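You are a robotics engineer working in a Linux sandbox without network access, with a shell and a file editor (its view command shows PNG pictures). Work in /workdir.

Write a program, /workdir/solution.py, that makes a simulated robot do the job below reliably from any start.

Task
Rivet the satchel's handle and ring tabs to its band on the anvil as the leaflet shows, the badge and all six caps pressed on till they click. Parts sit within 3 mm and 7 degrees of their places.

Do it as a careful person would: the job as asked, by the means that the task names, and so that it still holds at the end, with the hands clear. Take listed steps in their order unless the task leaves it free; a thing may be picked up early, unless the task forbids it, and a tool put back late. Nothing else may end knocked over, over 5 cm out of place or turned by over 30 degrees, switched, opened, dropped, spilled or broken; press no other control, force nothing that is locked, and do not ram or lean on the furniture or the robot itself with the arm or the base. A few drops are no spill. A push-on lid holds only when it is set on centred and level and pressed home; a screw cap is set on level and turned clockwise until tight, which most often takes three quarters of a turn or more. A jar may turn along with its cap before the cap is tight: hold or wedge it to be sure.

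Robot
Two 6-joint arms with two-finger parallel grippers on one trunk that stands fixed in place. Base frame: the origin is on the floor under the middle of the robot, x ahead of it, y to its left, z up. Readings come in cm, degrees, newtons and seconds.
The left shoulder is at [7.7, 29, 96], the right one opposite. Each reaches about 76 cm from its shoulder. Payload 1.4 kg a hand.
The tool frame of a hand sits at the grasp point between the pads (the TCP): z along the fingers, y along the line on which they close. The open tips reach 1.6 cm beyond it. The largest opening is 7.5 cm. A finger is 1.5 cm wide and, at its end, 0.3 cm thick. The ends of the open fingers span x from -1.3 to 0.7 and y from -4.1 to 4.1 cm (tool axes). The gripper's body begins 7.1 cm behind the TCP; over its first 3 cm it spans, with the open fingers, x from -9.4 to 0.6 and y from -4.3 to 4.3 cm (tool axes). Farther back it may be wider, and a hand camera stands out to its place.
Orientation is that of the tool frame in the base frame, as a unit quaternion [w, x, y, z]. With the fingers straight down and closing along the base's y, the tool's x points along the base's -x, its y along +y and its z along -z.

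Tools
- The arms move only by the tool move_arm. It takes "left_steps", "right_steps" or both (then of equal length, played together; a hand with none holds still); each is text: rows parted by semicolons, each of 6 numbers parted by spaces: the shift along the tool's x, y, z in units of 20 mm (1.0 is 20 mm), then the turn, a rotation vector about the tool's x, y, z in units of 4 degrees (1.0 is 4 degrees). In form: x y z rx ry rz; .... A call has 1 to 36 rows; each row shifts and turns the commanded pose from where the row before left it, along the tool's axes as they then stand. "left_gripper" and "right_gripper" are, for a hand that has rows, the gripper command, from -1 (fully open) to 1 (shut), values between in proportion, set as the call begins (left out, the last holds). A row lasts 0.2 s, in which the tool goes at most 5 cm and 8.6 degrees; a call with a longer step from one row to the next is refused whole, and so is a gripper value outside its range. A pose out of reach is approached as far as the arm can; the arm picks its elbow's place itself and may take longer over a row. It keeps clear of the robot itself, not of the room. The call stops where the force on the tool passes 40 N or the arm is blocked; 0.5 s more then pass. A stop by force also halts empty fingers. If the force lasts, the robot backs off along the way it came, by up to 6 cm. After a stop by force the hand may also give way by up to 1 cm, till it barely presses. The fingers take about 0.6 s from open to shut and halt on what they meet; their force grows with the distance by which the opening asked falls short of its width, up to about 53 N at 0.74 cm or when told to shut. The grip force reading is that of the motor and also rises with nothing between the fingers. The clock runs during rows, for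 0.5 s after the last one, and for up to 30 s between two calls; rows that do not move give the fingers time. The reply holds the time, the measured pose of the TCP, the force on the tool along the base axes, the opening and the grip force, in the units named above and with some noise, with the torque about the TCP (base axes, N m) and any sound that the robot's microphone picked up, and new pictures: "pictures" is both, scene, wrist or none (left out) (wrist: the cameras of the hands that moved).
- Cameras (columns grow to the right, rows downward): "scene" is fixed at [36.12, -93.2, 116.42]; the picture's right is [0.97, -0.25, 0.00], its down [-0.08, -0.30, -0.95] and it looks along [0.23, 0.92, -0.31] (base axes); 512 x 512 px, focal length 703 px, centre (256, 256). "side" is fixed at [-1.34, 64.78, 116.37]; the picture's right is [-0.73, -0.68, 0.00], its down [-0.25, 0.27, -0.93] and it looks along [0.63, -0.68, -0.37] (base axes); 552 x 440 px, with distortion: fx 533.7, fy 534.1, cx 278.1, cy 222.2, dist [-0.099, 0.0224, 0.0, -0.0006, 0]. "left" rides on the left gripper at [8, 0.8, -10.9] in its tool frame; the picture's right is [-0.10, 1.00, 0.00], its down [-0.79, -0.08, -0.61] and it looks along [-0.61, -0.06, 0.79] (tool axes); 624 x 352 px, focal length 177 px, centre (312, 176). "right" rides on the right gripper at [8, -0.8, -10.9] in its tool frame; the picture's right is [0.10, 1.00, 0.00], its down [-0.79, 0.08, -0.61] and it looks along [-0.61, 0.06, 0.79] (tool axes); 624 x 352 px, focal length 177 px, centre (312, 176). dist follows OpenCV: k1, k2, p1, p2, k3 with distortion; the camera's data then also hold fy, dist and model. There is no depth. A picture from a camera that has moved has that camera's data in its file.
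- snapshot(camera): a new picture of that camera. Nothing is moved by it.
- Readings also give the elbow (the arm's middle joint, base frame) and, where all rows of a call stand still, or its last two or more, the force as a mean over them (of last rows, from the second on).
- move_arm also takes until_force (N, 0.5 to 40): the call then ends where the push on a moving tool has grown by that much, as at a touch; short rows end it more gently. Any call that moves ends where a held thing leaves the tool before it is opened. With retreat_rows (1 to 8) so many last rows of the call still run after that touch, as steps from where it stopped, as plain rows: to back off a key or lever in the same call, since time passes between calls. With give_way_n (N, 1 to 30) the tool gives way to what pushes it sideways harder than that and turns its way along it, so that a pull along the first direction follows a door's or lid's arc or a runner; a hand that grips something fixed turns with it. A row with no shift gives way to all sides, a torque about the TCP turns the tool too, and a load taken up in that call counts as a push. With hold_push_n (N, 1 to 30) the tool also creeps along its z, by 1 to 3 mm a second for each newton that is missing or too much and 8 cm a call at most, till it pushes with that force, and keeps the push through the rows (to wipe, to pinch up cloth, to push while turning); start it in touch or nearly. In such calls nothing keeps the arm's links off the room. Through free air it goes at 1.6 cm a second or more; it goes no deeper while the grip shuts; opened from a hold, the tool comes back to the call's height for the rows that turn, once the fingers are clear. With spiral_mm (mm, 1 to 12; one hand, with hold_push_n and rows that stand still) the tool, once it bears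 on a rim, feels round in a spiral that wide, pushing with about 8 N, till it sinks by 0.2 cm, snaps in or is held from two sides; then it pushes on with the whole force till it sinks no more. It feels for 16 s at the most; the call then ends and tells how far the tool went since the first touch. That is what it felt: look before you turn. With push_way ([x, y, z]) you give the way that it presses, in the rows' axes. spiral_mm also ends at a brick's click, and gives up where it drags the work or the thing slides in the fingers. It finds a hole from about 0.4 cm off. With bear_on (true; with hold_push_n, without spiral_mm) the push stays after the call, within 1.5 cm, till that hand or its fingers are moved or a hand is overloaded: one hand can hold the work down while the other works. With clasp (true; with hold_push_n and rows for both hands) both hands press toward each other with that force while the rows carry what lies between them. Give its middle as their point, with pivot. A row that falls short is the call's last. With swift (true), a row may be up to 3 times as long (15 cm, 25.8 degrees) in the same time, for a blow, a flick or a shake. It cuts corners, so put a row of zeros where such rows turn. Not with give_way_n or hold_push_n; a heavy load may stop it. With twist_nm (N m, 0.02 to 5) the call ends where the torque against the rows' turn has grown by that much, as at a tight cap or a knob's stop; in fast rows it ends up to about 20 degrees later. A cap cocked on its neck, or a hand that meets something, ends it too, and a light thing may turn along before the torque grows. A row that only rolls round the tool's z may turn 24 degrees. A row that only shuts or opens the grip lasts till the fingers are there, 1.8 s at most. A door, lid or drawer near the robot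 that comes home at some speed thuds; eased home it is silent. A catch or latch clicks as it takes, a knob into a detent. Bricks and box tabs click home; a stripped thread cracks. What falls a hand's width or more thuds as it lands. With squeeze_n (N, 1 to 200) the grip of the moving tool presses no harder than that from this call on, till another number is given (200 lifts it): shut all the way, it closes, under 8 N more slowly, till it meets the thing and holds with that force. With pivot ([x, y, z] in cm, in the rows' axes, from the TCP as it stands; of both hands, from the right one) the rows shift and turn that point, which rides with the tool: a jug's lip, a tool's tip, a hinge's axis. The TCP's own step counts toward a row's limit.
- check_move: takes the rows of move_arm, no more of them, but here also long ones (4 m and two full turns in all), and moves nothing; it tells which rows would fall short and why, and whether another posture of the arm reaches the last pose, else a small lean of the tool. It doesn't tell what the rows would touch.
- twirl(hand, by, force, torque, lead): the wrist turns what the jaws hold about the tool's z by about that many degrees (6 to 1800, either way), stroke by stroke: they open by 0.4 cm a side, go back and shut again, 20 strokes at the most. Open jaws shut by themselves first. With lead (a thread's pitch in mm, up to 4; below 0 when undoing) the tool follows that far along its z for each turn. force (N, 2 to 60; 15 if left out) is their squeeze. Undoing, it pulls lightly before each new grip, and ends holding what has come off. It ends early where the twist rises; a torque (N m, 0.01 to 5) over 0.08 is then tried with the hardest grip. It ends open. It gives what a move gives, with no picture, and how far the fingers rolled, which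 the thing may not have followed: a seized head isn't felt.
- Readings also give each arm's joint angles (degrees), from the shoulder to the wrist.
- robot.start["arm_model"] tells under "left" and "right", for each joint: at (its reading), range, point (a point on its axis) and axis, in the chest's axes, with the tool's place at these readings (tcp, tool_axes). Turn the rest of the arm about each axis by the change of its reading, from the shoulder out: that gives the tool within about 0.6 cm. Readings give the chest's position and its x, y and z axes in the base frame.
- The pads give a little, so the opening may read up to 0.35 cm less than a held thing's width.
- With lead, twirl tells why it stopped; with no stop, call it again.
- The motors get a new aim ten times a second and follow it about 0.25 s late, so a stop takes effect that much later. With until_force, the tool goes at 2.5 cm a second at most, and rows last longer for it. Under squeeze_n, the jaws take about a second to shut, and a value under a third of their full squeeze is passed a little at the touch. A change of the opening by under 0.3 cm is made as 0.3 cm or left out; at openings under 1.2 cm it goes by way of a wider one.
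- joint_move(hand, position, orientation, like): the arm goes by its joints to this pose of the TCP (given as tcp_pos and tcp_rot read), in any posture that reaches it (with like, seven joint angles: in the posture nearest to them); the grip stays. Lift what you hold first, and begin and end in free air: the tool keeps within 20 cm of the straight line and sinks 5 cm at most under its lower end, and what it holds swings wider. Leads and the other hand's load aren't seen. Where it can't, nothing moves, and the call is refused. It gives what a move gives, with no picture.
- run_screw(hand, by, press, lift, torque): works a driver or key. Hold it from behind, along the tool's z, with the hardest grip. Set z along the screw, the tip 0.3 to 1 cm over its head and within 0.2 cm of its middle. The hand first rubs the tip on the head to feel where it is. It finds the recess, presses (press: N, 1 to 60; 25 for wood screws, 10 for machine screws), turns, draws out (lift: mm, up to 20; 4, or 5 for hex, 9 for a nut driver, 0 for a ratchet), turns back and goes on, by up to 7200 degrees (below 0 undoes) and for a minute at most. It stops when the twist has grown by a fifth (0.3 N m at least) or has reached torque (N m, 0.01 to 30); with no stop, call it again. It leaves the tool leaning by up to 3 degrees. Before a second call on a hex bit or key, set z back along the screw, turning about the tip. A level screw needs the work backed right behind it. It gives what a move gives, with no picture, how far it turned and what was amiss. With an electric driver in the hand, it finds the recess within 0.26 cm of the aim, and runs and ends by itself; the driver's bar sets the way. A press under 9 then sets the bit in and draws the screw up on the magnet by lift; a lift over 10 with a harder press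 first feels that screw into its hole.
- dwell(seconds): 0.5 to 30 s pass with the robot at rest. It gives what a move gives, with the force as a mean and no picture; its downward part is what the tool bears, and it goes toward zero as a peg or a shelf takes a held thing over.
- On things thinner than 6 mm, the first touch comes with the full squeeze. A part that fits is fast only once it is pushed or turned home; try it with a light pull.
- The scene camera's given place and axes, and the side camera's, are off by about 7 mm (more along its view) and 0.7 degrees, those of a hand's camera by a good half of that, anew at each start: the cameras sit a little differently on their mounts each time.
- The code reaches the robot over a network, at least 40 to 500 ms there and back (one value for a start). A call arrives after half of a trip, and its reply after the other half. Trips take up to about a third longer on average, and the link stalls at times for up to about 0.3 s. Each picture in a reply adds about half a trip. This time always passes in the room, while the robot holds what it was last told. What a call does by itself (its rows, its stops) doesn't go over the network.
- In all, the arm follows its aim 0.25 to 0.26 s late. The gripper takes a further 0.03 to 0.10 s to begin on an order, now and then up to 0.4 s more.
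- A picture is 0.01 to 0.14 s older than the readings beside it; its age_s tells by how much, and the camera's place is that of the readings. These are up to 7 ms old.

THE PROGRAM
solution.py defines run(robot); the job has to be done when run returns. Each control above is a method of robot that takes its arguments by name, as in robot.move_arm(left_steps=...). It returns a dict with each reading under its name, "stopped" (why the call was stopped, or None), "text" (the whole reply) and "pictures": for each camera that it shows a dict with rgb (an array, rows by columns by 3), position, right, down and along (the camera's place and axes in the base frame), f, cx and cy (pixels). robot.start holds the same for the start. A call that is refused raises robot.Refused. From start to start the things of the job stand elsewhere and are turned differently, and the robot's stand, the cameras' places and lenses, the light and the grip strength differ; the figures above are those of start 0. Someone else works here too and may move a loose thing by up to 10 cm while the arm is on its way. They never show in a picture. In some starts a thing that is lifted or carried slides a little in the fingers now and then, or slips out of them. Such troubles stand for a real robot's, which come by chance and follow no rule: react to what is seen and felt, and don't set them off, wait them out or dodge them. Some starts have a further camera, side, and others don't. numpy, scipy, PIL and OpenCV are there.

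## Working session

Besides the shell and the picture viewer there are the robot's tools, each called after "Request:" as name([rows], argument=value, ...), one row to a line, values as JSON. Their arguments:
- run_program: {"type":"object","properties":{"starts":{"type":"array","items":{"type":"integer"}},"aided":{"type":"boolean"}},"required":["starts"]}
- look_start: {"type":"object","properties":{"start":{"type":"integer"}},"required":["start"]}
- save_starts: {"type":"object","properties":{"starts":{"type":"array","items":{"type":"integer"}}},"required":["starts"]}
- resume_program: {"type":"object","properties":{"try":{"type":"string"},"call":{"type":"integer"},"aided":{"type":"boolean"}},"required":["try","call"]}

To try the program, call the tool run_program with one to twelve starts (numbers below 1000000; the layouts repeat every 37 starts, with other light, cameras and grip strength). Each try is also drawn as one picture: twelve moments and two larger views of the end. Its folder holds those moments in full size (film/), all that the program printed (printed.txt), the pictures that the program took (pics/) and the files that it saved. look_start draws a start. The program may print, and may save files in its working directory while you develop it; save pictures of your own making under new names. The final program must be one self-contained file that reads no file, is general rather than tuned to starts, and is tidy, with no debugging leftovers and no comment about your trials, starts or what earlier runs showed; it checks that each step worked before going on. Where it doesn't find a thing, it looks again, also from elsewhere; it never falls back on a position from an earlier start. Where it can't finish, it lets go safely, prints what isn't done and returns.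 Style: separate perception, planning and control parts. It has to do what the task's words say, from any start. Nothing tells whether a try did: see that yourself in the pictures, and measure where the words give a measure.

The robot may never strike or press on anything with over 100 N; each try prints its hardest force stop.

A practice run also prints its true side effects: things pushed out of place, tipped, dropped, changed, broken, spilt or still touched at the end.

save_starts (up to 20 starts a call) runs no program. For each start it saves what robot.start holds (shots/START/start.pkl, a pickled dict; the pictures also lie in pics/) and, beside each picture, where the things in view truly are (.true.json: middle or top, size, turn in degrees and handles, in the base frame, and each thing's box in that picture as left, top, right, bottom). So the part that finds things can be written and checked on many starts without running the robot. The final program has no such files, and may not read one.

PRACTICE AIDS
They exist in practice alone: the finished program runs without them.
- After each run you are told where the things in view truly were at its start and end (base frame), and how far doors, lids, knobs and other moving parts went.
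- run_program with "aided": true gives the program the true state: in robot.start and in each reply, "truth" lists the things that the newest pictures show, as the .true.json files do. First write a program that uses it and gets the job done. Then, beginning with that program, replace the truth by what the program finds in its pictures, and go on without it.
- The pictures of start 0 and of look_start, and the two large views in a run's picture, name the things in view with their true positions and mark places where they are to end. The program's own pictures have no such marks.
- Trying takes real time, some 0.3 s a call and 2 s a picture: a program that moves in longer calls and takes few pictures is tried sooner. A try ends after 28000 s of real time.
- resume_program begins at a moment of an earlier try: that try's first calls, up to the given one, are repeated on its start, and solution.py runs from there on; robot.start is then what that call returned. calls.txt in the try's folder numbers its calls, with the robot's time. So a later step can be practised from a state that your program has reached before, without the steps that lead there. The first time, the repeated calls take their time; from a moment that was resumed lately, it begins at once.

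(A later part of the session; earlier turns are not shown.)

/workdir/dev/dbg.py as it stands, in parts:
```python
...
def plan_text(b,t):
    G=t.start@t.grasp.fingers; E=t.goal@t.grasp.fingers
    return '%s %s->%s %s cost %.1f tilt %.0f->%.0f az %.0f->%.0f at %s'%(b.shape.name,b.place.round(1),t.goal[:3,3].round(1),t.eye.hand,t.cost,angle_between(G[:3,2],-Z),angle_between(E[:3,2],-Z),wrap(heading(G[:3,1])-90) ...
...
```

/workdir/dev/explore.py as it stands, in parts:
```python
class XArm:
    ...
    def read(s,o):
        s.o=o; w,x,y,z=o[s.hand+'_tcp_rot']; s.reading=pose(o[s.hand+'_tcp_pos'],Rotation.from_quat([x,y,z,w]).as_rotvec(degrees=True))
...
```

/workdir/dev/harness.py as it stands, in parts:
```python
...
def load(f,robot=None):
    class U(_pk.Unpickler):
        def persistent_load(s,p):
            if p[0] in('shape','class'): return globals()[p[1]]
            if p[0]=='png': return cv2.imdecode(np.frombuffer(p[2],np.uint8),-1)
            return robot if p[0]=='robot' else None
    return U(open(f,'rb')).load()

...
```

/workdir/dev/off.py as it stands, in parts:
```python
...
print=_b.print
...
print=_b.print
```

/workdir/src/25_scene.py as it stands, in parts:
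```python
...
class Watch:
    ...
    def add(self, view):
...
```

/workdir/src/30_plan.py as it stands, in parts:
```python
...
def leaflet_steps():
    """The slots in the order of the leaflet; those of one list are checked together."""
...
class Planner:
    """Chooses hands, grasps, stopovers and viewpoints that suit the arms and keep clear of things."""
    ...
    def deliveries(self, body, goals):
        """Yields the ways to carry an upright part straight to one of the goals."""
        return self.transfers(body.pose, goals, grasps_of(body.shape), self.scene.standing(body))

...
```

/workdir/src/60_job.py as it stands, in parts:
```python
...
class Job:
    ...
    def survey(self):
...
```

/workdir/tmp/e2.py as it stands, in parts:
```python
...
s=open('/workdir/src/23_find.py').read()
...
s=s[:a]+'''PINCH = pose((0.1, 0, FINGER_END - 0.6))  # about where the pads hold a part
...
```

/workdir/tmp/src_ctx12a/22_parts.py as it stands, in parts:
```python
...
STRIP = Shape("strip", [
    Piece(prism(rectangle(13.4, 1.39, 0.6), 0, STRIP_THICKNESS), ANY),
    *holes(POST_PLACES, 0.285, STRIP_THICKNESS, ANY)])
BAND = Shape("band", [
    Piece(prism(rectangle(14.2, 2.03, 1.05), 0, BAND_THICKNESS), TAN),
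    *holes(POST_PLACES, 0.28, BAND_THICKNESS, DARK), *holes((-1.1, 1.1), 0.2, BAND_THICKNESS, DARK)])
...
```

View /workdir/tmp/a.png

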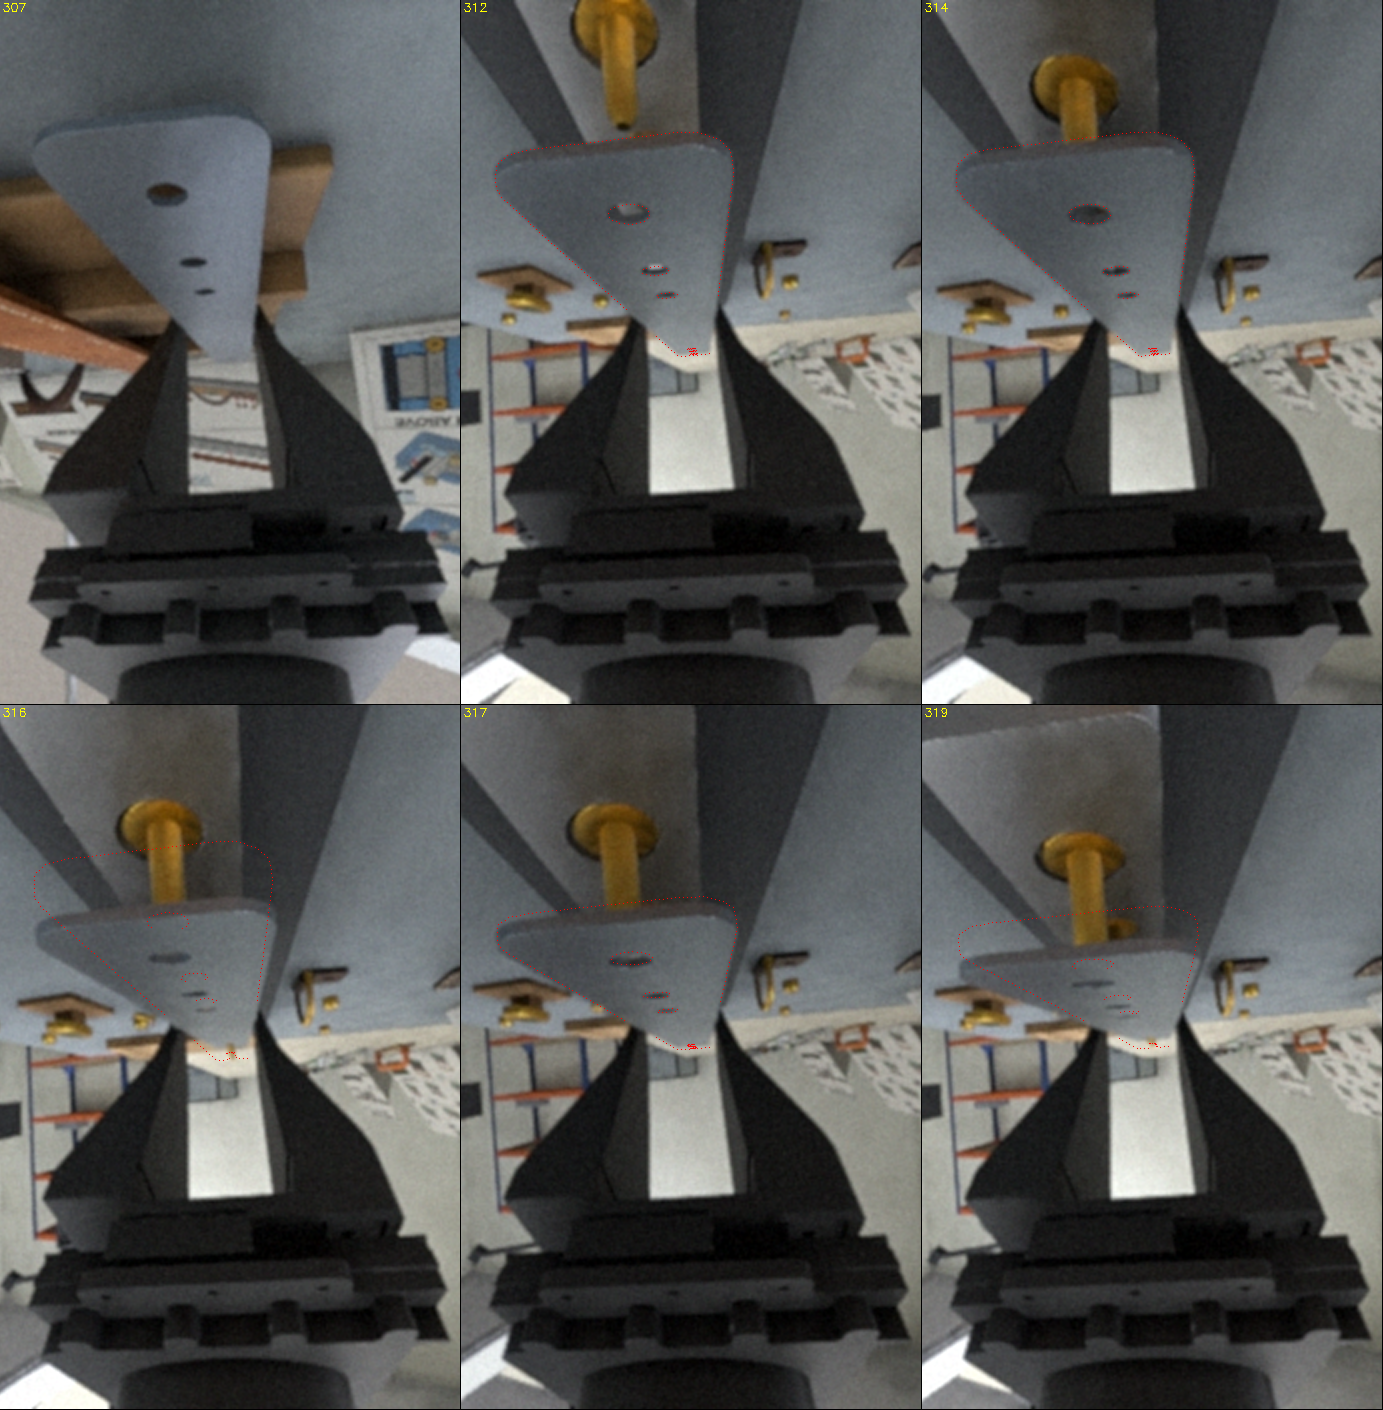

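```bash
cd /workdir && grep -h "PLAN strip\|PLAN band\|PLAN handle" runs/04[0256]*/dev.txt | awk '{$3=$4=$5=$6="";print}' | cut -c1-150 | sort | uniq | head -80; cat > tmp/q1.py <<'E'
exec(open('/workdir/dev/off.py').read())
for d in ['046_start42','046_start68','046_start62','042_start21','046_start65']:
    S=load('/workdir/runs/'+d+'/survey.pkl'); sc=S['sc']; eyes=list({v.eye:0 for v in S['V']}); P=Planner(sc,eyes); slots=[s for st in leaflet_steps() for s in st]
    for b in sc.loose:
        if b.shape in (STRIP,BAND):
            goals=[g for s in slots if s.shape is b.shape for g in s.goals(sc)]; seen=set()
            for t in itertools.islice(P.deliveries(b,goals),600):
                G=t.goal@t.grasp.fingers; k=round(np.degrees(np.arcsin(abs(G[2,0]))))
                if k not in seen and len(seen)<5: seen.add(k); print(d,plan_text(b,t),'lean %.0f'%np.degrees(np.arcsin(G[2,1])))
E
python3 tmp/q1.py
```

```text
PLAN band     t band [ 33.3 -13.8 75.2]->[57.6 -3.3 76.8] right cost 6.0 tilt 10->10 az 60->45 at [ 8.7 0. -0.3]
PLAN band     t band [ 35.9 -16.8 75.2]->[57.5 -3.2 76.8] right cost 6.3 tilt 15->15 az 59->45 at [ 8.7 0. -0.3]
PLAN band     t band [29.3 29.1 76. ]->[36.8 3.6 76.8] left cost 0.2 tilt 5->5 az -12->-90 at [ 1.2 0. -0.4]
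PLAN band     t band [34.2 29.6 76. ]->[42.4 4.5 76.8] left cost 0.1 tilt 0->0 az -24->-90 at [ 0.3 0. -0.4]
PLAN band     t band [34.2 29.6 76. ]->[42.4 4.5 76.8] left cost 0.1 tilt 5->5 az -24->-90 at [ 1.3 0. -0.4]
PLAN band     t band [36.8 32.8 76. ]->[41.7 9. 76.8] left cost 0.0 tilt 5->5 az -17->-90 at [ 0.3 0. -0.4]
PLAN band     t band [39.2 37.9 76. ]->[42.3 14. 76.8] left cost 0.0 tilt 5->5 az -12->-90 at [ 0.3 0. -0.4]
PLAN band     t band [39.6 38. 76. ]->[42.3 14. 76.8] left cost 0.0 tilt 5->5 az -11->-90 at [ 0.3 0. -0.4]
PLAN band     t band [40.3 16.4 76. ]->[42.6 -6. 76.8] left cost 0.4 tilt 20->20 az -4->-90 at [-0.7 0. -0.2]
PLAN band     t band [40.9 34.1 75.9]->[47. 9.3 76.8] left cost 0.0 tilt 10->10 az 7->-90 at [ 0.3 0. -0.3]
PLAN band     t band [40.9 34.1 76. ]->[47. 9.3 76.8] left cost 0.0 tilt 10->10 az 7->-90 at [ 0.3 0. -0.3]
PLAN band     t band [41.7 28.6 76. ]->[46.8 4.6 76.8] left cost 0.2 tilt 15->15 az 7->-90 at [-0.7 0. -0.3]
PLAN band     t band [42.2 36.8 75.9]->[41.7 14.5 76.8] left cost 0.0 tilt 5->5 az 18->-90 at [ 0.3 0. -0.4]
PLAN band     t band [42.2 36.8 76. ]->[41.7 14.5 76.8] left cost 0.0 tilt 5->5 az 18->-90 at [ 0.3 0. -0.4]
PLAN band     t band [46.3 18.1 76. ]->[47.3 -6.1 76.8] left cost 1.2 tilt 30->30 az -12->-90 at [-1.7 0. -0.1]
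PLAN band     t band [46.3 18.1 76. ]->[47.5 -6.1 76.8] left cost 1.2 tilt 30->30 az -12->-90 at [-1.7 0. -0.1]
PLAN band     t band [46.6 31.2 76. ]->[46.5 9.1 76.8] left cost 0.0 tilt 5->5 az -5->-90 at [ 0.3 0. -0.4]
PLAN band     t band [46.6 31.3 76. ]->[46.6 9.2 76.8] left cost 0.0 tilt 5->5 az -5->-90 at [ 0.3 0. -0.4]
PLAN band     t band [46.7 31.2 76. ]->[46.6 9.1 76.8] left cost 0.0 tilt 5->5 az -5->-90 at [ 0.3 0. -0.4]
PLAN band     t band [49.7 27.2 76. ]->[46.4 8.8 76.8] left cost 0.0 tilt 5->5 az -11->-90 at [ 0.3 0. -0.4]
PLAN band     t band [49.7 27.3 76. ]->[46.3 8.9 76.8] left cost 0.0 tilt 5->5 az -10->-90 at [ 0.3 0. -0.4]
PLAN band     t band [49.9 27. 76. ]->[46.4 8.9 76.8] left cost 0.0 tilt 5->5 az -11->-90 at [ 0.3 0. -0.4]
PLAN band     t band [50.1 20.9 76. ]->[52.2 -1.3 76.8] left cost 2.2 tilt 40->40 az -18->-90 at [-1.7 0. -0. ]
PLAN band     t band [53.6 22.5 76. ]->[51.7 -1.7 76.8] left cost 1.4 tilt 35->35 az 10->-90 at [-1.7 0. -0. ]
PLAN band     t band [53.8 22.7 76. ]->[51.7 -1.7 76.8] left cost 1.4 tilt 35->35 az 10->-90 at [-1.7 0. -0. ]
PLAN band     t band [54. 22.6 76. ]->[52. -1.7 76.8] left cost 1.4 tilt 35->35 az 10->-90 at [-1.7 0. -0. ]
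PLAN band     t band [56.6 23.8 76. ]->[56.8 3.8 76.8] left cost 4.4 tilt 45->45 az -20->-90 at [-2.8 0. 0. ]
PLAN band     t band [56.7 23.7 76. ]->[56.8 3.8 76.8] left cost 4.5 tilt 45->45 az -20->-90 at [-2.8 0. 0. ]
PLAN band     t band [57.7 -3.4 76.7]->[57.5 -3.2 76.8] right cost 7.0 tilt 35->35 az 45->45 at [ 0.7 0. -0. ]
PLAN handle     handle [48.7 5.1 74. ]->[36.8 3.6 77.1] left cost 0.2 tilt 12->12 az -79->-90 at [-0.2 -0.1 3.6]
PLAN handle     handle [50.4 8.2 74. ]->[42.4 4.5 77.1] left cost 0.2 tilt 12->12 az -85->-88 at [-0.2 -0.1 3.6]
PLAN handle     handle [50.4 8.2 74. ]->[42.4 4.5 77.1] left cost 0.2 tilt 12->12 az -86->-90 at [-0.2 -0.1 3.6]
PLAN handle     handle [52.7 -1.4 74. ]->[41.7 14.5 77.1] left cost 1.0 tilt 31->31 az -70->-86 at [-0.4 -0.1 3.7]
PLAN handle     handle [52.7 -1.4 74. ]->[41.7 14.5 77.1] left cost 1.0 tilt 31->31 az -73->-90 at [-0.4 -0.1 3.7]
PLAN handle     handle [55.6 14.1 74. ]->[47. 9.3 77.1] left cost 0.6 tilt 21->21 az -86->-87 at [-0.3 -0.1 3.6]
PLAN handle     handle [55.6 14.1 74. ]->[47. 9.3 77.1] left cost 0.6 tilt 21->21 az -88->-90 at [-0.3 -0.1 3.6]
PLAN handle     handle [55.6 14.2 74. ]->[47. 9.3 77.1] left cost 0.6 tilt 21->21 az -88->-90 at [-0.3 -0.1 3.6]
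PLAN handle     handle [57. 12.6 74. ]->[42.3 14. 77.1] left cost 0.6 tilt 16->16 az -122->-90 at [-0.1 -0.2 3.6]
PLAN handle     handle [58.8 9. 73.9]->[46.3 8.9 77.1] left cost 1.1 tilt 29->29 az -75->-84 at [-0.4 -0.2 3.7]
PLAN handle     handle [60.6 -6.3 74. ]->[52.2 -1.3 77.1] right cost 1.7 tilt 33->33 az 84->90 at [ 0.4 -0.3 3.7]
PLAN handle     handle [61.7 -6. 74. ]->[46.6 9.2 77.1] right cost 2.5 tilt 37->37 az 89->90 at [ 0.4 -0.3 3.7]
PLAN handle     handle [63.2 -4.7 74. ]->[46.6 9.2 77.1] right cost 3.1 tilt 38->38 az 90->90 at [ 0.4 -0.4 3.8]
PLAN handle     handle [63.3 -4.7 73.9]->[46.6 9.1 77.1] right cost 3.2 tilt 41->41 az 73->74 at [ 0.4 -0.4 3.8]
PLAN handle     handle [66.6 -2.1 74. ]->[52.2 -1.3 77.1] right cost 4.4 tilt 48->48 az 84->90 at [ 0.6 -0.3 3.9]
PLAN handle     handle [66.8 -2.2 74. ]->[52.2 -1.3 77.1] right cost 4.5 tilt 48->48 az 83->90 at [ 0.6 -0.3 3.9]
PLAN handle     handle [69.2 2.3 74. ]->[52. -1.7 77.1] left cost 6.0 tilt 47->47 az -108->-90 at [-0.2 -0.6 3.8]
PLAN strip     strip [ 35.8 -16.8 75.2]->[57.5 -3.2 76.6] right cost 5.7 tilt 10->10 az 59->45 at [ 8.7 0. -0.3]
PLAN strip     strip [ 36.1 -16.8 75.2]->[57.6 -3.3 76.6] right cost 5.4 tilt 15->15 az 60->45 at [ 8.7 0. -0.3]
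PLAN strip     strip [30.8 35.8 75.8]->[36.8 3.6 76.6] left cost 0.6 tilt 5->5 az -11->-90 at [ 0.2 0. -0.4]
PLAN strip     strip [36.9 35.8 76. ]->[42.4 4.5 76.6] left cost 0.5 tilt 5->5 az -24->-90 at [ 0.3 0. -0.4]
PLAN strip     strip [38.7 39.5 76. ]->[41.7 9. 76.6] left cost 0.5 tilt 5->5 az -15->-90 at [ 0.3 0. -0.4]
PLAN strip     strip [39.9 42.9 76.1]->[41.6 14.5 76.6] left cost 0.5 tilt 5->5 az 18->-90 at [ 0.3 0. -0.4]
PLAN strip     strip [40. 40.8 76. ]->[47. 9.3 76.6] left cost 0.5 tilt 10->10 az 7->-90 at [ 0.3 0. -0.3]
PLAN strip     strip [40. 40.8 76.1]->[47. 9.3 76.6] left cost 0.5 tilt 10->10 az 7->-90 at [ 0.3 0. -0.3]
PLAN strip     strip [40.1 43.1 76.1]->[41.7 14.5 76.6] left cost 0.5 tilt 5->5 az 18->-90 at [ 0.3 0. -0.4]
PLAN strip     strip [40.1 43.2 76. ]->[41.7 14.5 76.6] left cost 0.5 tilt 5->5 az 18->-90 at [ 0.3 0. -0.4]
PLAN strip     strip [40.7 23.1 76. ]->[42.6 -6. 76.6] left cost 1.0 tilt 20->20 az -4->-90 at [-0.7 0. -0.2]
PLAN strip     strip [40.9 35.2 76. ]->[46.8 4.6 76.6] left cost 0.7 tilt 15->15 az 7->-90 at [-0.7 0. -0.3]
PLAN strip     strip [40.9 44.6 76. ]->[42.3 14. 76.6] left cost 0.5 tilt 5->5 az -12->-90 at [ 0.3 0. -0.4]
PLAN strip     strip [47.2 37.9 76. ]->[46.5 9.1 76.6] left cost 0.5 tilt 5->5 az -5->-90 at [ 0.3 0. -0.4]
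PLAN strip     strip [47.2 37.9 76. ]->[46.6 9.1 76.6] left cost 0.5 tilt 5->5 az -5->-90 at [ 0.3 0. -0.4]
PLAN strip     strip [47.3 38. 76. ]->[46.6 9.2 76.6] left cost 0.5 tilt 5->5 az -5->-90 at [ 0.3 0. -0.4]
PLAN strip     strip [47.6 24.6 76. ]->[47.3 -6.1 76.6] left cost 1.7 tilt 30->30 az -12->-90 at [-1.7 0. -0.1]
PLAN strip     strip [47.7 24.7 76.1]->[47.5 -6.1 76.6] left cost 1.7 tilt 30->30 az -12->-90 at [-1.7 0. -0.1]
PLAN strip     strip [50.9 33.8 76.1]->[46.3 8.9 76.6] left cost 0.5 tilt 5->5 az -11->-90 at [ 0.3 0. -0.4]
PLAN strip     strip [51. 33.7 76. ]->[46.4 8.8 76.6] left cost 0.5 tilt 5->5 az -11->-90 at [ 0.3 0. -0.4]
PLAN strip     strip [51.1 33.7 76. ]->[46.4 8.9 76.6] left cost 0.5 tilt 5->5 az -11->-90 at [ 0.3 0. -0.4]
PLAN strip     strip [51.3 30.3 76. ]->[46.3 8.9 76.6] left cost 4.8 tilt 15->15 az -22->-90 at [-9.7 0. -0.3]
PLAN strip     strip [52.2 27.3 76. ]->[52.2 -1.3 76.6] left cost 2.7 tilt 45->45 az -18->-90 at [-0.8 0. 0. ]
PLAN strip     strip [52.4 29.4 76.1]->[51.7 -1.7 76.6] left cost 1.9 tilt 35->35 az 10->-90 at [-0.7 0. -0. ]
PLAN strip     strip [52.6 29.2 76. ]->[51.7 -1.7 76.6] left cost 1.9 tilt 35->35 az 9->-90 at [-0.7 0. -0. ]
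PLAN strip     strip [52.7 29.5 76. ]->[51.7 -1.7 76.6] left cost 1.9 tilt 35->35 az 9->-90 at [-0.7 0. -0. ]
PLAN strip     strip [52.9 29.2 76. ]->[52. -1.7 76.6] left cost 1.9 tilt 35->35 az 9->-90 at [-0.7 0. -0. ]
PLAN strip     strip [58.9 30. 76. ]->[56.8 3.8 76.6] left cost 5.0 tilt 45->45 az -20->-90 at [-2.8 0. 0. ]
PLAN strip     strip [58.9 30. 76.1]->[56.8 3.8 76.6] left cost 4.9 tilt 45->45 az -20->-90 at [-2.8 0. 0. ]
PLAN strip     strip [59. 30.1 76. ]->[56.8 3.8 76.6] left cost 5.0 tilt 45->45 az -20->-90 at [-2.8 0. 0. ]
PLAN strip     strip [59.1 30.1 76. ]->[57.1 3.9 76.6] left cost 4.9 tilt 45->45 az -20->-90 at [-2.8 0. 0. ]
046_start42 band [56.8 23.8 76. ]->[57.1  3.9 76.8] left cost 4.4 tilt 45->45 az -20->-90 at [-2.8  0.   0. ] lean 0
046_start42 band [56.8 23.8 76. ]->[57.1  3.9 76.8] left cost 5.0 tilt 40->40 az -20->-90 at [-2.7  0.  -0. ] lean 0
046_start42 band [56.8 23.8 76. ]->[57.1  3.9 76.8] left cost 5.7 tilt 50->50 az -20->-90 at [-1.8  0.   0.1] lean 0
046_start42 band [56.8 23.8 76. ]->[57.1  3.9 76.8] left cost 6.4 tilt 35->35 az -20->-90 at [-7.7  0.  -0. ] lean 0
046_start42 band [56.8 23.8 76. ]->[57.1  3.9 76.8] left cost 6.5 tilt 31->31 az -20->-90 at [-2.7 -0.  -0.3] lean 7
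046_start42 strip [59.1 30.1 76. ]->[57.1  3.9 76.6] left cost 4.9 tilt 45->45 az -20->-90 at [-2.8  0.   0. ] lean 0
046_start42 strip [59.1 30.1 76. ]->[57.1  3.9 76.6] left cost 5.5 tilt 40->40 az -20->-90 at [-2.7  0.  -0. ] lean 0
046_start42 strip [59.1 30.1 76. ]->[57.1  3.9 76.6] left cost 6.2 tilt 50->50 az -20->-90 at [-0.8  0.   0.1] lean 0
046_start42 strip [59.1 30.1 76. ]->[57.1  3.9 76.6] left cost 6.6 tilt 36->36 az -20->-90 at [-1.7 -0.  -0.3] lean 7
046_start42 strip [59.1 30.1 76. ]->[57.1  3.9 76.6] left cost 6.8 tilt 31->31 az -20->-90 at [-2.7 -0.  -0.3] lean 7
046_start68 band [57.4 28.6 76. ]->[56.6  9.2 76.8] left cost 2.8 tilt 40->40 az 14->-90 at [-0.7  0.  -0. ] lean 0
046_start68 band [57.4 28.6 76. ]->[56.6  9.2 76.8] left cost 2.8 tilt 45->45 az 14->-90 at [-0.8  0.   0. ] lean 0
046_start68 band [57.4 28.6 76. ]->[56.6  9.2 76.8] left cost 3.0 tilt 35->35 az 14->-90 at [-1.7  0.  -0. ] lean 0
046_start68 band [57.4 28.6 76. ]->[56.6  9.2 76.8] left cost 3.4 tilt 30->30 az 14->-90 at [-2.7  0.  -0.1] lean 0
046_start68 band [57.4 28.6 76. ]->[56.6  9.2 76.8] left cost 4.2 tilt 25->25 az 14->-90 at [-2.7  0.  -0.2] lean 0
046_start68 strip [55.7 35.1 76. ]->[56.6  9.2 76.6] left cost 3.4 tilt 40->40 az 14->-90 at [-0.7  0.  -0. ] lean 0
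046_start68 strip [55.7 35.1 76. ]->[56.6  9.2 76.6] left cost 3.4 tilt 45->45 az 14->-90 at [-0.8  0.   0. ] lean 0
046_start68 strip [55.7 35.1 76. ]->[56.6  9.2 76.6] left cost 3.5 tilt 35->35 az 14->-90 at [-1.7  0.  -0. ] lean 0
046_start68 strip [55.7 35.1 76. ]->[56.6  9.2 76.6] left cost 3.9 tilt 30->30 az 14->-90 at [-2.7  0.  -0.1] lean 0
046_start68 strip [55.7 35.1 76. ]->[56.6  9.2 76.6] left cost 4.7 tilt 25->25 az 14->-90 at [-2.7  0.  -0.2] lean 0
042_start21 band [40.9 18.9 76. ]->[47.  -6.5 76.8] right cost 1.8 tilt 40->40 az 14->90 at [-1.7  0.  -0. ] lean -0
042_start21 band [40.9 18.9 76. ]->[47.  -6.5 76.8] right cost 2.0 tilt 45->45 az 14->90 at [-1.8  0.   0. ] lean -0
042_start21 band [40.9 18.9 76. ]->[47.  -6.5 76.8] right cost 2.1 tilt 35->35 az 14->90 at [-2.7  0.  -0. ] lean -0
042_start21 band [40.9 18.9 76. ]->[47.  -6.5 76.8] right cost 3.2 tilt 30->30 az 14->90 at [-2.7  0.  -0.1] lean -0
042_start21 band [40.9 18.9 76. ]->[47.  -6.5 76.8] left cost 3.4 tilt 15->15 az 14->-90 at [-7.7  0.  -0.3] lean 0
042_start21 strip [39.2 25.4 76. ]->[47.  -6.5 76.6] left cost 3.6 tilt 35->35 az 14->-90 at [ 3.3  0.  -0. ] lean 0
042_start21 strip [39.2 25.4 76. ]->[47.  -6.5 76.6] left cost 4.2 tilt 30->30 az 14->-90 at [ 3.3  0.  -0.1] lean 0
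042_start21 strip [39.2 25.4 76. ]->[47.  -6.5 76.6] left cost 4.2 tilt 40->40 az 14->-90 at [ 3.3  0.  -0. ] lean 0
042_start21 strip [39.2 25.4 76. ]->[47.  -6.5 76.6] left cost 5.1 tilt 10->10 az 14->-90 at [-7.7  0.  -0.3] lean 0
042_start21 strip [39.2 25.4 76. ]->[47.  -6.5 76.6] left cost 5.5 tilt 15->15 az 14->-90 at [-7.7  0.  -0.3] lean 0
046_start65 band [50.1 20.9 76. ]->[52.2 -1.3 76.8] left cost 2.2 tilt 40->40 az -18->-90 at [-1.7  0.  -0. ] lean 0
046_start65 band [50.1 20.9 76. ]->[52.2 -1.3 76.8] left cost 2.3 tilt 45->45 az -18->-90 at [0.2 0.  0. ] lean 0
046_start65 band [50.1 20.9 76. ]->[52.2 -1.3 76.8] left cost 2.5 tilt 35->35 az -18->-90 at [-2.7  0.  -0. ] lean 0
046_start65 band [50.1 20.9 76. ]->[52.2 -1.3 76.8] left cost 3.2 tilt 30->30 az -18->-90 at [-2.7  0.  -0.1] lean 0
046_start65 band [50.1 20.9 76. ]->[52.2 -1.3 76.8] left cost 4.2 tilt 25->25 az -18->-90 at [-7.7  0.  -0.2] lean 0
046_start65 strip [52.2 27.3 76. ]->[52.2 -1.3 76.6] left cost 2.7 tilt 45->45 az -18->-90 at [-0.8  0.   0. ] lean 0
046_start65 strip [52.2 27.3 76. ]->[52.2 -1.3 76.6] left cost 2.7 tilt 40->40 az -18->-90 at [-1.7  0.  -0. ] lean 0
046_start65 strip [52.2 27.3 76. ]->[52.2 -1.3 76.6] left cost 3.0 tilt 35->35 az -18->-90 at [-2.7  0.  -0. ] lean 0
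046_start65 strip [52.2 27.3 76. ]->[52.2 -1.3 76.6] left cost 3.7 tilt 30->30 az -18->-90 at [-2.7  0.  -0.1] lean 0
046_start65 strip [52.2 27.3 76. ]->[52.2 -1.3 76.6] left cost 4.7 tilt 50->50 az -18->-90 at [0.2 0.  0.1] lean 0
```

```bash
cd /workdir && for f in runs/04[0256]*/dev.txt; do awk -v f=$(basename $(dirname $f)) '/^PLAN|^RELAY/{p=$2; k=0} /in hand \[.*\] \[/{k++; s=$0; sub(/.*\] \[/,"",s); split(s,a,/[ \]]+/); i=(a[1]=="")?1:0; x=a[1+i]; z=a[3+i]; r=a[5+i]; if (x*x+z*z>0.09 || r*r>16) print f,p,k,$0}' $f; done | cut -c1-190 | grep -v "046_start42" | head -70
```

```text
040_start0 badge 3   in hand [0.94, 0.94, 1.0, 0.94] [-0.19  0.01  0.28  0.02 -0.24  0.03] w 1.67 None
040_start0 badge 5   in hand [0.94, 0.94, 1.0, 1.0] [ 0.21 -0.   -0.29  0.03  0.13  0.02] w 1.67 None
040_start0 badge 18   in hand [0.93, 0.93, 1.0, 0.93] [-0.28  0.01  0.41 -0.01  0.03 -0.05] w 1.66 None
040_start0 badge 1   in hand [0.3, 0.25, 0.5, 0.62] [ 1.55 -0.   -0.46  0.01 26.88 -0.02] w 1.28 None
040_start0 badge 7   in hand [0.0, 0.0, 0.0, 0.33] [  0.06   0.01   0.98   0.06 -29.87  -0.  ] w 1.28 None
040_start0 badge 8   in hand [0.14, 1.0, 0.0, 0.0] [-0.98  0.   -1.05  0.06 18.27 -0.  ] w 1.28 None
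040_start1 post 1   in hand [0.12, 0.0, 0.62, 0.12] [ 0.74 -0.02 -0.81 -0.45  0.64  0.  ] w 0.33 T-est [ 0.68 -0.49 -0.72] t0/0
040_start1 post 2   in hand [0.69, 1.0, 1.0, 0.83] [-0.72 -0.01  1.   -0.01 -0.05  0.  ] w 0.33 T-est [0.64 0.22 0.41] t1/0
040_start1 badge 13   in hand [0.88, 1.0, 1.0, 1.0] [-0.03  0.    0.21  0.04  8.82  0.13] w 1.65 None
040_start13 badge 13   in hand [0.45, 1.0, 1.0, 1.0] [-0.7   0.01 -0.33  0.05 -0.43  0.01] w 1.67 None
040_start13 ring 2   in hand [0.8, 0.88, 0.77, 0.78] [ 0.38 -0.02 -0.18 -0.11 18.21  0.23] w 0.31 T-est [ 0.11 -0.31  0.26] t1/18
040_start13 cap 5   in hand [0.64, 1.0, 0.71, 0.92] [-0.24 -0.    0.7   0.05  0.24 -0.  ] w 1.12 T-est [-0.05 -0.45  0.13] t21/2
040_start13 cap 6   in hand [0.58, 1.0, 1.0, 0.56] [-0.71  0.01  1.    0.09  0.73  0.  ] w 1.12 T-est [-1.16  0.83  0.05] t0/0
040_start16 post 1   in hand [0.22, 0.6, 0.65, 0.45] [ 0.71 -0.01  0.6  -0.09  0.01 -0.  ] w 0.31 T-est [1.64 0.34 0.57] t0/0
040_start16 post 2   in hand [0.12, 1.0, 0.89, 1.0] [-0.84  0.   -0.23  0.01  0.64  0.  ] w 0.31 T-est [0.49 0.1  0.51] t0/0
040_start2 handle 1   in hand [0.24, 0.57, 0.49, 0.39] [-0.22 -0.01 -1.34 -0.26  9.56 -0.82] w 1.55 T-est [ 1.52  0.04 -1.01] t1/9
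040_start2 handle 2   in hand [0.72, 0.32, 0.41, 0.35] [-0.2  -0.02  0.35  0.22 -2.37 -1.37] w 1.55 T-est [ 1.46 -0.06 -0.85] t8/2
040_start2 handle 5   in hand [0.63, 0.58, 0.45, 0.59] [ 0.07  0.01 -0.33 -0.04  1.    0.96] w 1.55 T-est [ 1.69  0.1  -1.07] t6/2
040_start2 handle 7   in hand [0.55, 0.55, 0.6, 0.51] [ 1.09 -0.03 -0.88  0.98  5.45 -0.86] w 1.55 T-est [ 1.93 -1.19 -1.24] t4/3
040_start2 handle 8   in hand [0.47, 0.53, 0.55, 0.49] [-0.22  0.02 -0.75  0.97 -1.31 -0.7 ] w 1.55 T-est [ 2.07 -1.46 -1.78] t5/1
040_start2 handle 9   in hand [0.55, 0.6, 0.54, 0.64] [ 0.03 -0.06  0.39  0.67  0.15 -0.32] w 1.55 T-est [ 2.07 -1.23 -1.39] t5/0
040_start2 handle 13   in hand [0.24, 0.47, 0.28, 0.35] [ 0.04  0.01 -0.6  -0.07  7.73 -0.53] w 1.67 T-est [ 1.75 -0.96 -1.51] t13/8
040_start2 handle 14   in hand [0.14, 0.28, 0.23, 0.29] [ 0.22 -0.01 -0.02  0.46  6.97 -0.07] w 1.67 T-est [ 1.59 -0.81 -1.14] t13/8
040_start2 handle 15   in hand [0.18, 0.28, 0.45, 0.25] [-0.15  0.05 -0.66  0.69 10.62 -1.42] w 1.71 T-est [ 1.68 -0.74 -1.35] t13/11
040_start2 handle 17   in hand [0.58, 0.89, 0.0, 0.71] [ 0.78  0.   -0.2  -0.25  2.83 -0.38] w 1.71 T-est [ 0.73 -1.75 -0.3 ] t13/2
040_start3 strip 2   in hand [0.94, 0.94, 0.94, 0.81] [ 0.03 -0.    0.38 -0.06 -0.4   0.13] w 2.73 T-est [ 0.85 -0.29 -0.03] t0/0
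040_start3 handle 2   in hand [0.12, 0.23, 0.22, 0.18] [ 1.15  0.04 -1.04 -0.34  4.46 -0.53] w 1.61 T-est [ 1.62  1.46 -0.23] t1/4
040_start3 handle 3   in hand [0.2, 0.26, 0.25, 0.23] [ 0.93  0.01 -0.32  0.04 -4.78 -0.42] w 1.61 T-est [1.78 2.58 0.26] t4/4
040_start3 handle 4   in hand [0.22, 0.25, 0.29, 0.35] [ 1.13  0.04 -0.86  0.21 -6.52 -0.23] w 1.61 T-est [ 2.44  4.08 -0.03] t0/5
040_start4 badge 1   in hand [0.62, 0.79, 0.75, 0.62] [-0.93 -0.01  1.2  -0.12 -3.    0.03] w 1.71 None
040_start4 badge 2   in hand [0.73, 0.73, 0.8, 0.73] [-0.51  0.    0.79 -0.06 -0.17  0.02] w 1.71 None
040_start4 badge 4   in hand [0.0, 0.39, 0.32, 0.33] [ -1.14  -0.01  -1.13  -0.01 -30.     0.01] w 1.71 None
040_start5 badge 10   in hand [0.31, 0.62, 0.59, 0.61] [-0.47  0.    0.14  0.03 -2.81 -0.03] w 3.81 None
040_start5 badge 11   in hand [0.65, 0.75, 0.62, 0.75] [ 0.37  0.   -0.61 -0.01 29.96  0.01] w 3.81 None
040_start8 post 4   in hand [0.12, 0.0, 0.0, 0.5] [ 0.26  0.   -0.43  0.    0.13  0.  ] w 0.31 T-est [ 0.94 -0.53 -0.29] t3/0
040_start8 badge 2   in hand [0.92, 1.0, 0.95, 0.96] [ 0.09  0.   -0.04  0.06  8.8   0.16] w 1.69 None
040_start8 handle 1   in hand [0.41, 0.59, 0.55, 0.52] [ 0.82 -0.02 -0.87 -1.2  11.49  0.68] w 1.53 T-est [ 1.04 -1.22 -0.09] t0/11
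040_start8 handle 2   in hand [0.72, 0.62, 0.59, 0.61] [-0.09 -0.01  0.3  -0.32 -0.94 -0.43] w 1.53 T-est [ 0.92 -1.14  0.23] t11/0
040_start8 handle 3   in hand [0.55, 0.59, 0.64, 0.61] [-0.56  0.01 -0.37  0.95  6.98 -0.89] w 1.53 T-est [ 0.84 -0.54 -0.35] t9/6
040_start8 handle 4   in hand [0.36, 0.54, 0.67, 0.64] [ 0.2   0.05 -0.94 -0.83  3.61  0.56] w 1.52 T-est [ 0.93 -0.88 -0.86] t3/2
040_start8 handle 6   in hand [0.39, 0.6, 0.63, 0.58] [ 0.55 -0.08 -0.32  1.24  2.83 -0.83] w 1.53 T-est [ 1.05 -1.39 -0.51] t3/0
040_start8 handle 8   in hand [0.53, 0.31, 0.69, 0.56] [ 0.9   0.02  0.24 -0.71  4.93  1.17] w 1.53 T-est [ 0.97 -1.53  0.37] t4/4
040_start8 handle 9   in hand [0.21, 0.59, 0.44, 0.44] [-0.17  0.07 -0.3  -1.43  2.92  2.15] w 1.52 T-est [ 1.01 -1.36  0.1 ] t2/4
040_start9 ring 1   in hand [0.0, 0.2, 0.62, 0.0] [ -0.87  -0.02   0.64  -0.16 -27.04  -0.01] w 0.32 T-est [ 0.33 -0.72  0.3 ] t1/27
040_start9 ring 2   in hand [0.53, 0.97, 0.92, 0.97] [ 0.9   0.   -0.81 -0.24 24.94 -0.13] w 0.32 T-est [ 0.86 -0.42 -0.26] t27/25
040_start9 ring 4   in hand [0.83, 0.88, 0.84, 0.9] [ 0.4  -0.02  0.27  0.18 30.22  0.02] w 0.32 T-est [ 0.32 -0.43  0.63] t2/28
040_start9 ring 2   in hand [0.93, 0.94, 0.98, 0.93] [ 0.04  0.02  0.49 -0.09  0.19  0.06] w 0.32 T-est [ 0.24 -0.27  0.14] t0/0
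040_start9 handle 1   in hand [0.71, 0.94, 0.97, 0.95] [ 0.21 -0.01  0.31 -0.27  5.01 -0.75] w 1.54 T-est [ 0.48 -0.44  0.53] t0/4
042_start0 post 6   in hand [0.25, 0.38, 0.75, 0.67] [ 0.1  -0.   -0.42 -0.03  0.42 -0.  ] w 0.32 T-est [ 0.86  1.15 -0.18] t0/0
042_start16 band 2   in hand [0.9, 0.89, 0.89, 0.89] [-0.11 -0.04  0.44 -0.43 -5.92  0.09] w 3.95 T-est [0.68 0.34 0.16] t8/5
042_start16 handle 4   in hand [0.62, 0.75, 0.77, 0.76] [-0.35  0.    0.12 -0.06 -8.   -0.25] w 1.51 T-est [ 0.62 -0.03  0.42] t3/8
042_start16 handle 5   in hand [0.41, 0.78, 0.83, 0.7] [-0.55  0.01  0.52 -0.8  -4.39  0.2 ] w 1.51 T-est [0.6  0.14 0.82] t3/4
042_start16 cap 24   in hand [0.64, 0.62, 1.0, 0.79] [-0.42 -0.    0.8  -0.    0.47  0.  ] w 1.12 T-est [0.73 0.35 0.19] t7/0
042_start2 badge 1   in hand [0.65, 0.95, 0.95, 0.96] [-0.27 -0.03  0.44  0.03 11.87  0.37] w 1.71 None
042_start2 badge 5   in hand [1.0] [0.29 0.02 0.16 0.14 0.14 0.24] w 1.71 None
042_start21 post 3   in hand [0.25, 0.56, 0.38, 0.0] [ 0.7   0.   -1.22  0.03  0.   -0.  ] w 0.3 T-est [ 0.36  0.94 -1.26] t1/0
042_start21 post 11   in hand [0.12, 0.12, 0.12, 0.5] [ 0.39  0.   -1.02  0.01 -0.09 -0.  ] w 0.3 T-est [ 0.35  0.86 -1.1 ] t0/0
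042_start25 post 1   in hand [0.35, 0.86, 0.87, 0.93] [-0.91 -0.01  0.6  -0.05 -0.27 -0.  ] w 0.3 T-est [-0.23  1.72 -0.32] t1/0
042_start25 ring 2   in hand [0.79, 0.91, 0.86, 0.89] [ 0.28  0.03  0.33  0.22 21.64 -0.25] w 0.3 T-est [0.2  0.16 0.48] t0/22
042_start25 ring 1   in hand [0.67, 0.95, 0.94, 0.66] [ 0.29 -0.04 -0.39 -0.05 10.93  0.49] w 0.34 T-est [ 0.24  0.28 -0.03] t1/10
042_start3 post 3   in hand [0.55, 0.8, 0.55, 1.0] [-0.65  0.    1.09  0.03 -0.07 -0.  ] w 0.32 T-est [ 0.06 -0.66  0.88] t0/0
042_start3 handle 6   in hand [0.63, 0.67, 0.71, 0.73] [ -0.54  -0.01  -0.52  -0.1  -11.08   0.4 ] w 1.65 T-est [ 1.08  0.09 -0.07] t4/9
042_start3 handle 7   in hand [0.4, 0.44, 0.53, 0.44] [ 0.26  0.    0.63  0.66 -8.77  0.04] w 1.57 T-est [1.09 0.88 0.32] t10/6
042_start3 handle 8   in hand [0.3, 0.53, 0.52, 0.49] [ 1.31  0.01 -0.39 -0.41 10.79 -0.07] w 1.57 T-est [ 1.49  2.15 -0.23] t16/10
042_start3 handle 9   in hand [0.21, 0.35, 0.29, 0.34] [ 1.47  0.   -0.66 -0.73 11.52  0.71] w 1.54 T-est [ 1.54  3.06 -0.38] t19/10
042_start3 handle 10   in hand [0.21, 0.49, 0.44, 0.4] [ -1.03   0.04   1.14   0.79 -12.26  -0.87] w 1.54 T-est [0.91 1.69 0.94] t20/12
042_start3 handle 11   in hand [0.33, 0.61, 0.64, 0.67] [ -0.84   0.02   0.45   0.61 -11.84  -0.14] w 1.54 T-est [1.06 1.5  0.93] t19/14
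042_start3 handle 13   in hand [0.43, 0.57, 0.57, 0.57] [-0.65 -0.02  1.01  0.01  1.2   0.06] w 1.57 T-est [0.71 1.57 1.61] t17/3
042_start3 handle 4   in hand [0.57, 0.64, 0.7, 0.66] [ -1.06  -0.01  -0.22  -0.17 -11.63   0.16] w 1.57 T-est [ 1.18 -0.25 -0.54] t3/10
042_start3 handle 5   in hand [0.53, 0.61, 0.57, 0.6] [0.8  0.02 0.67 0.54 4.8  0.12] w 1.57 T-est [0.9  0.04 0.22] t7/2
```

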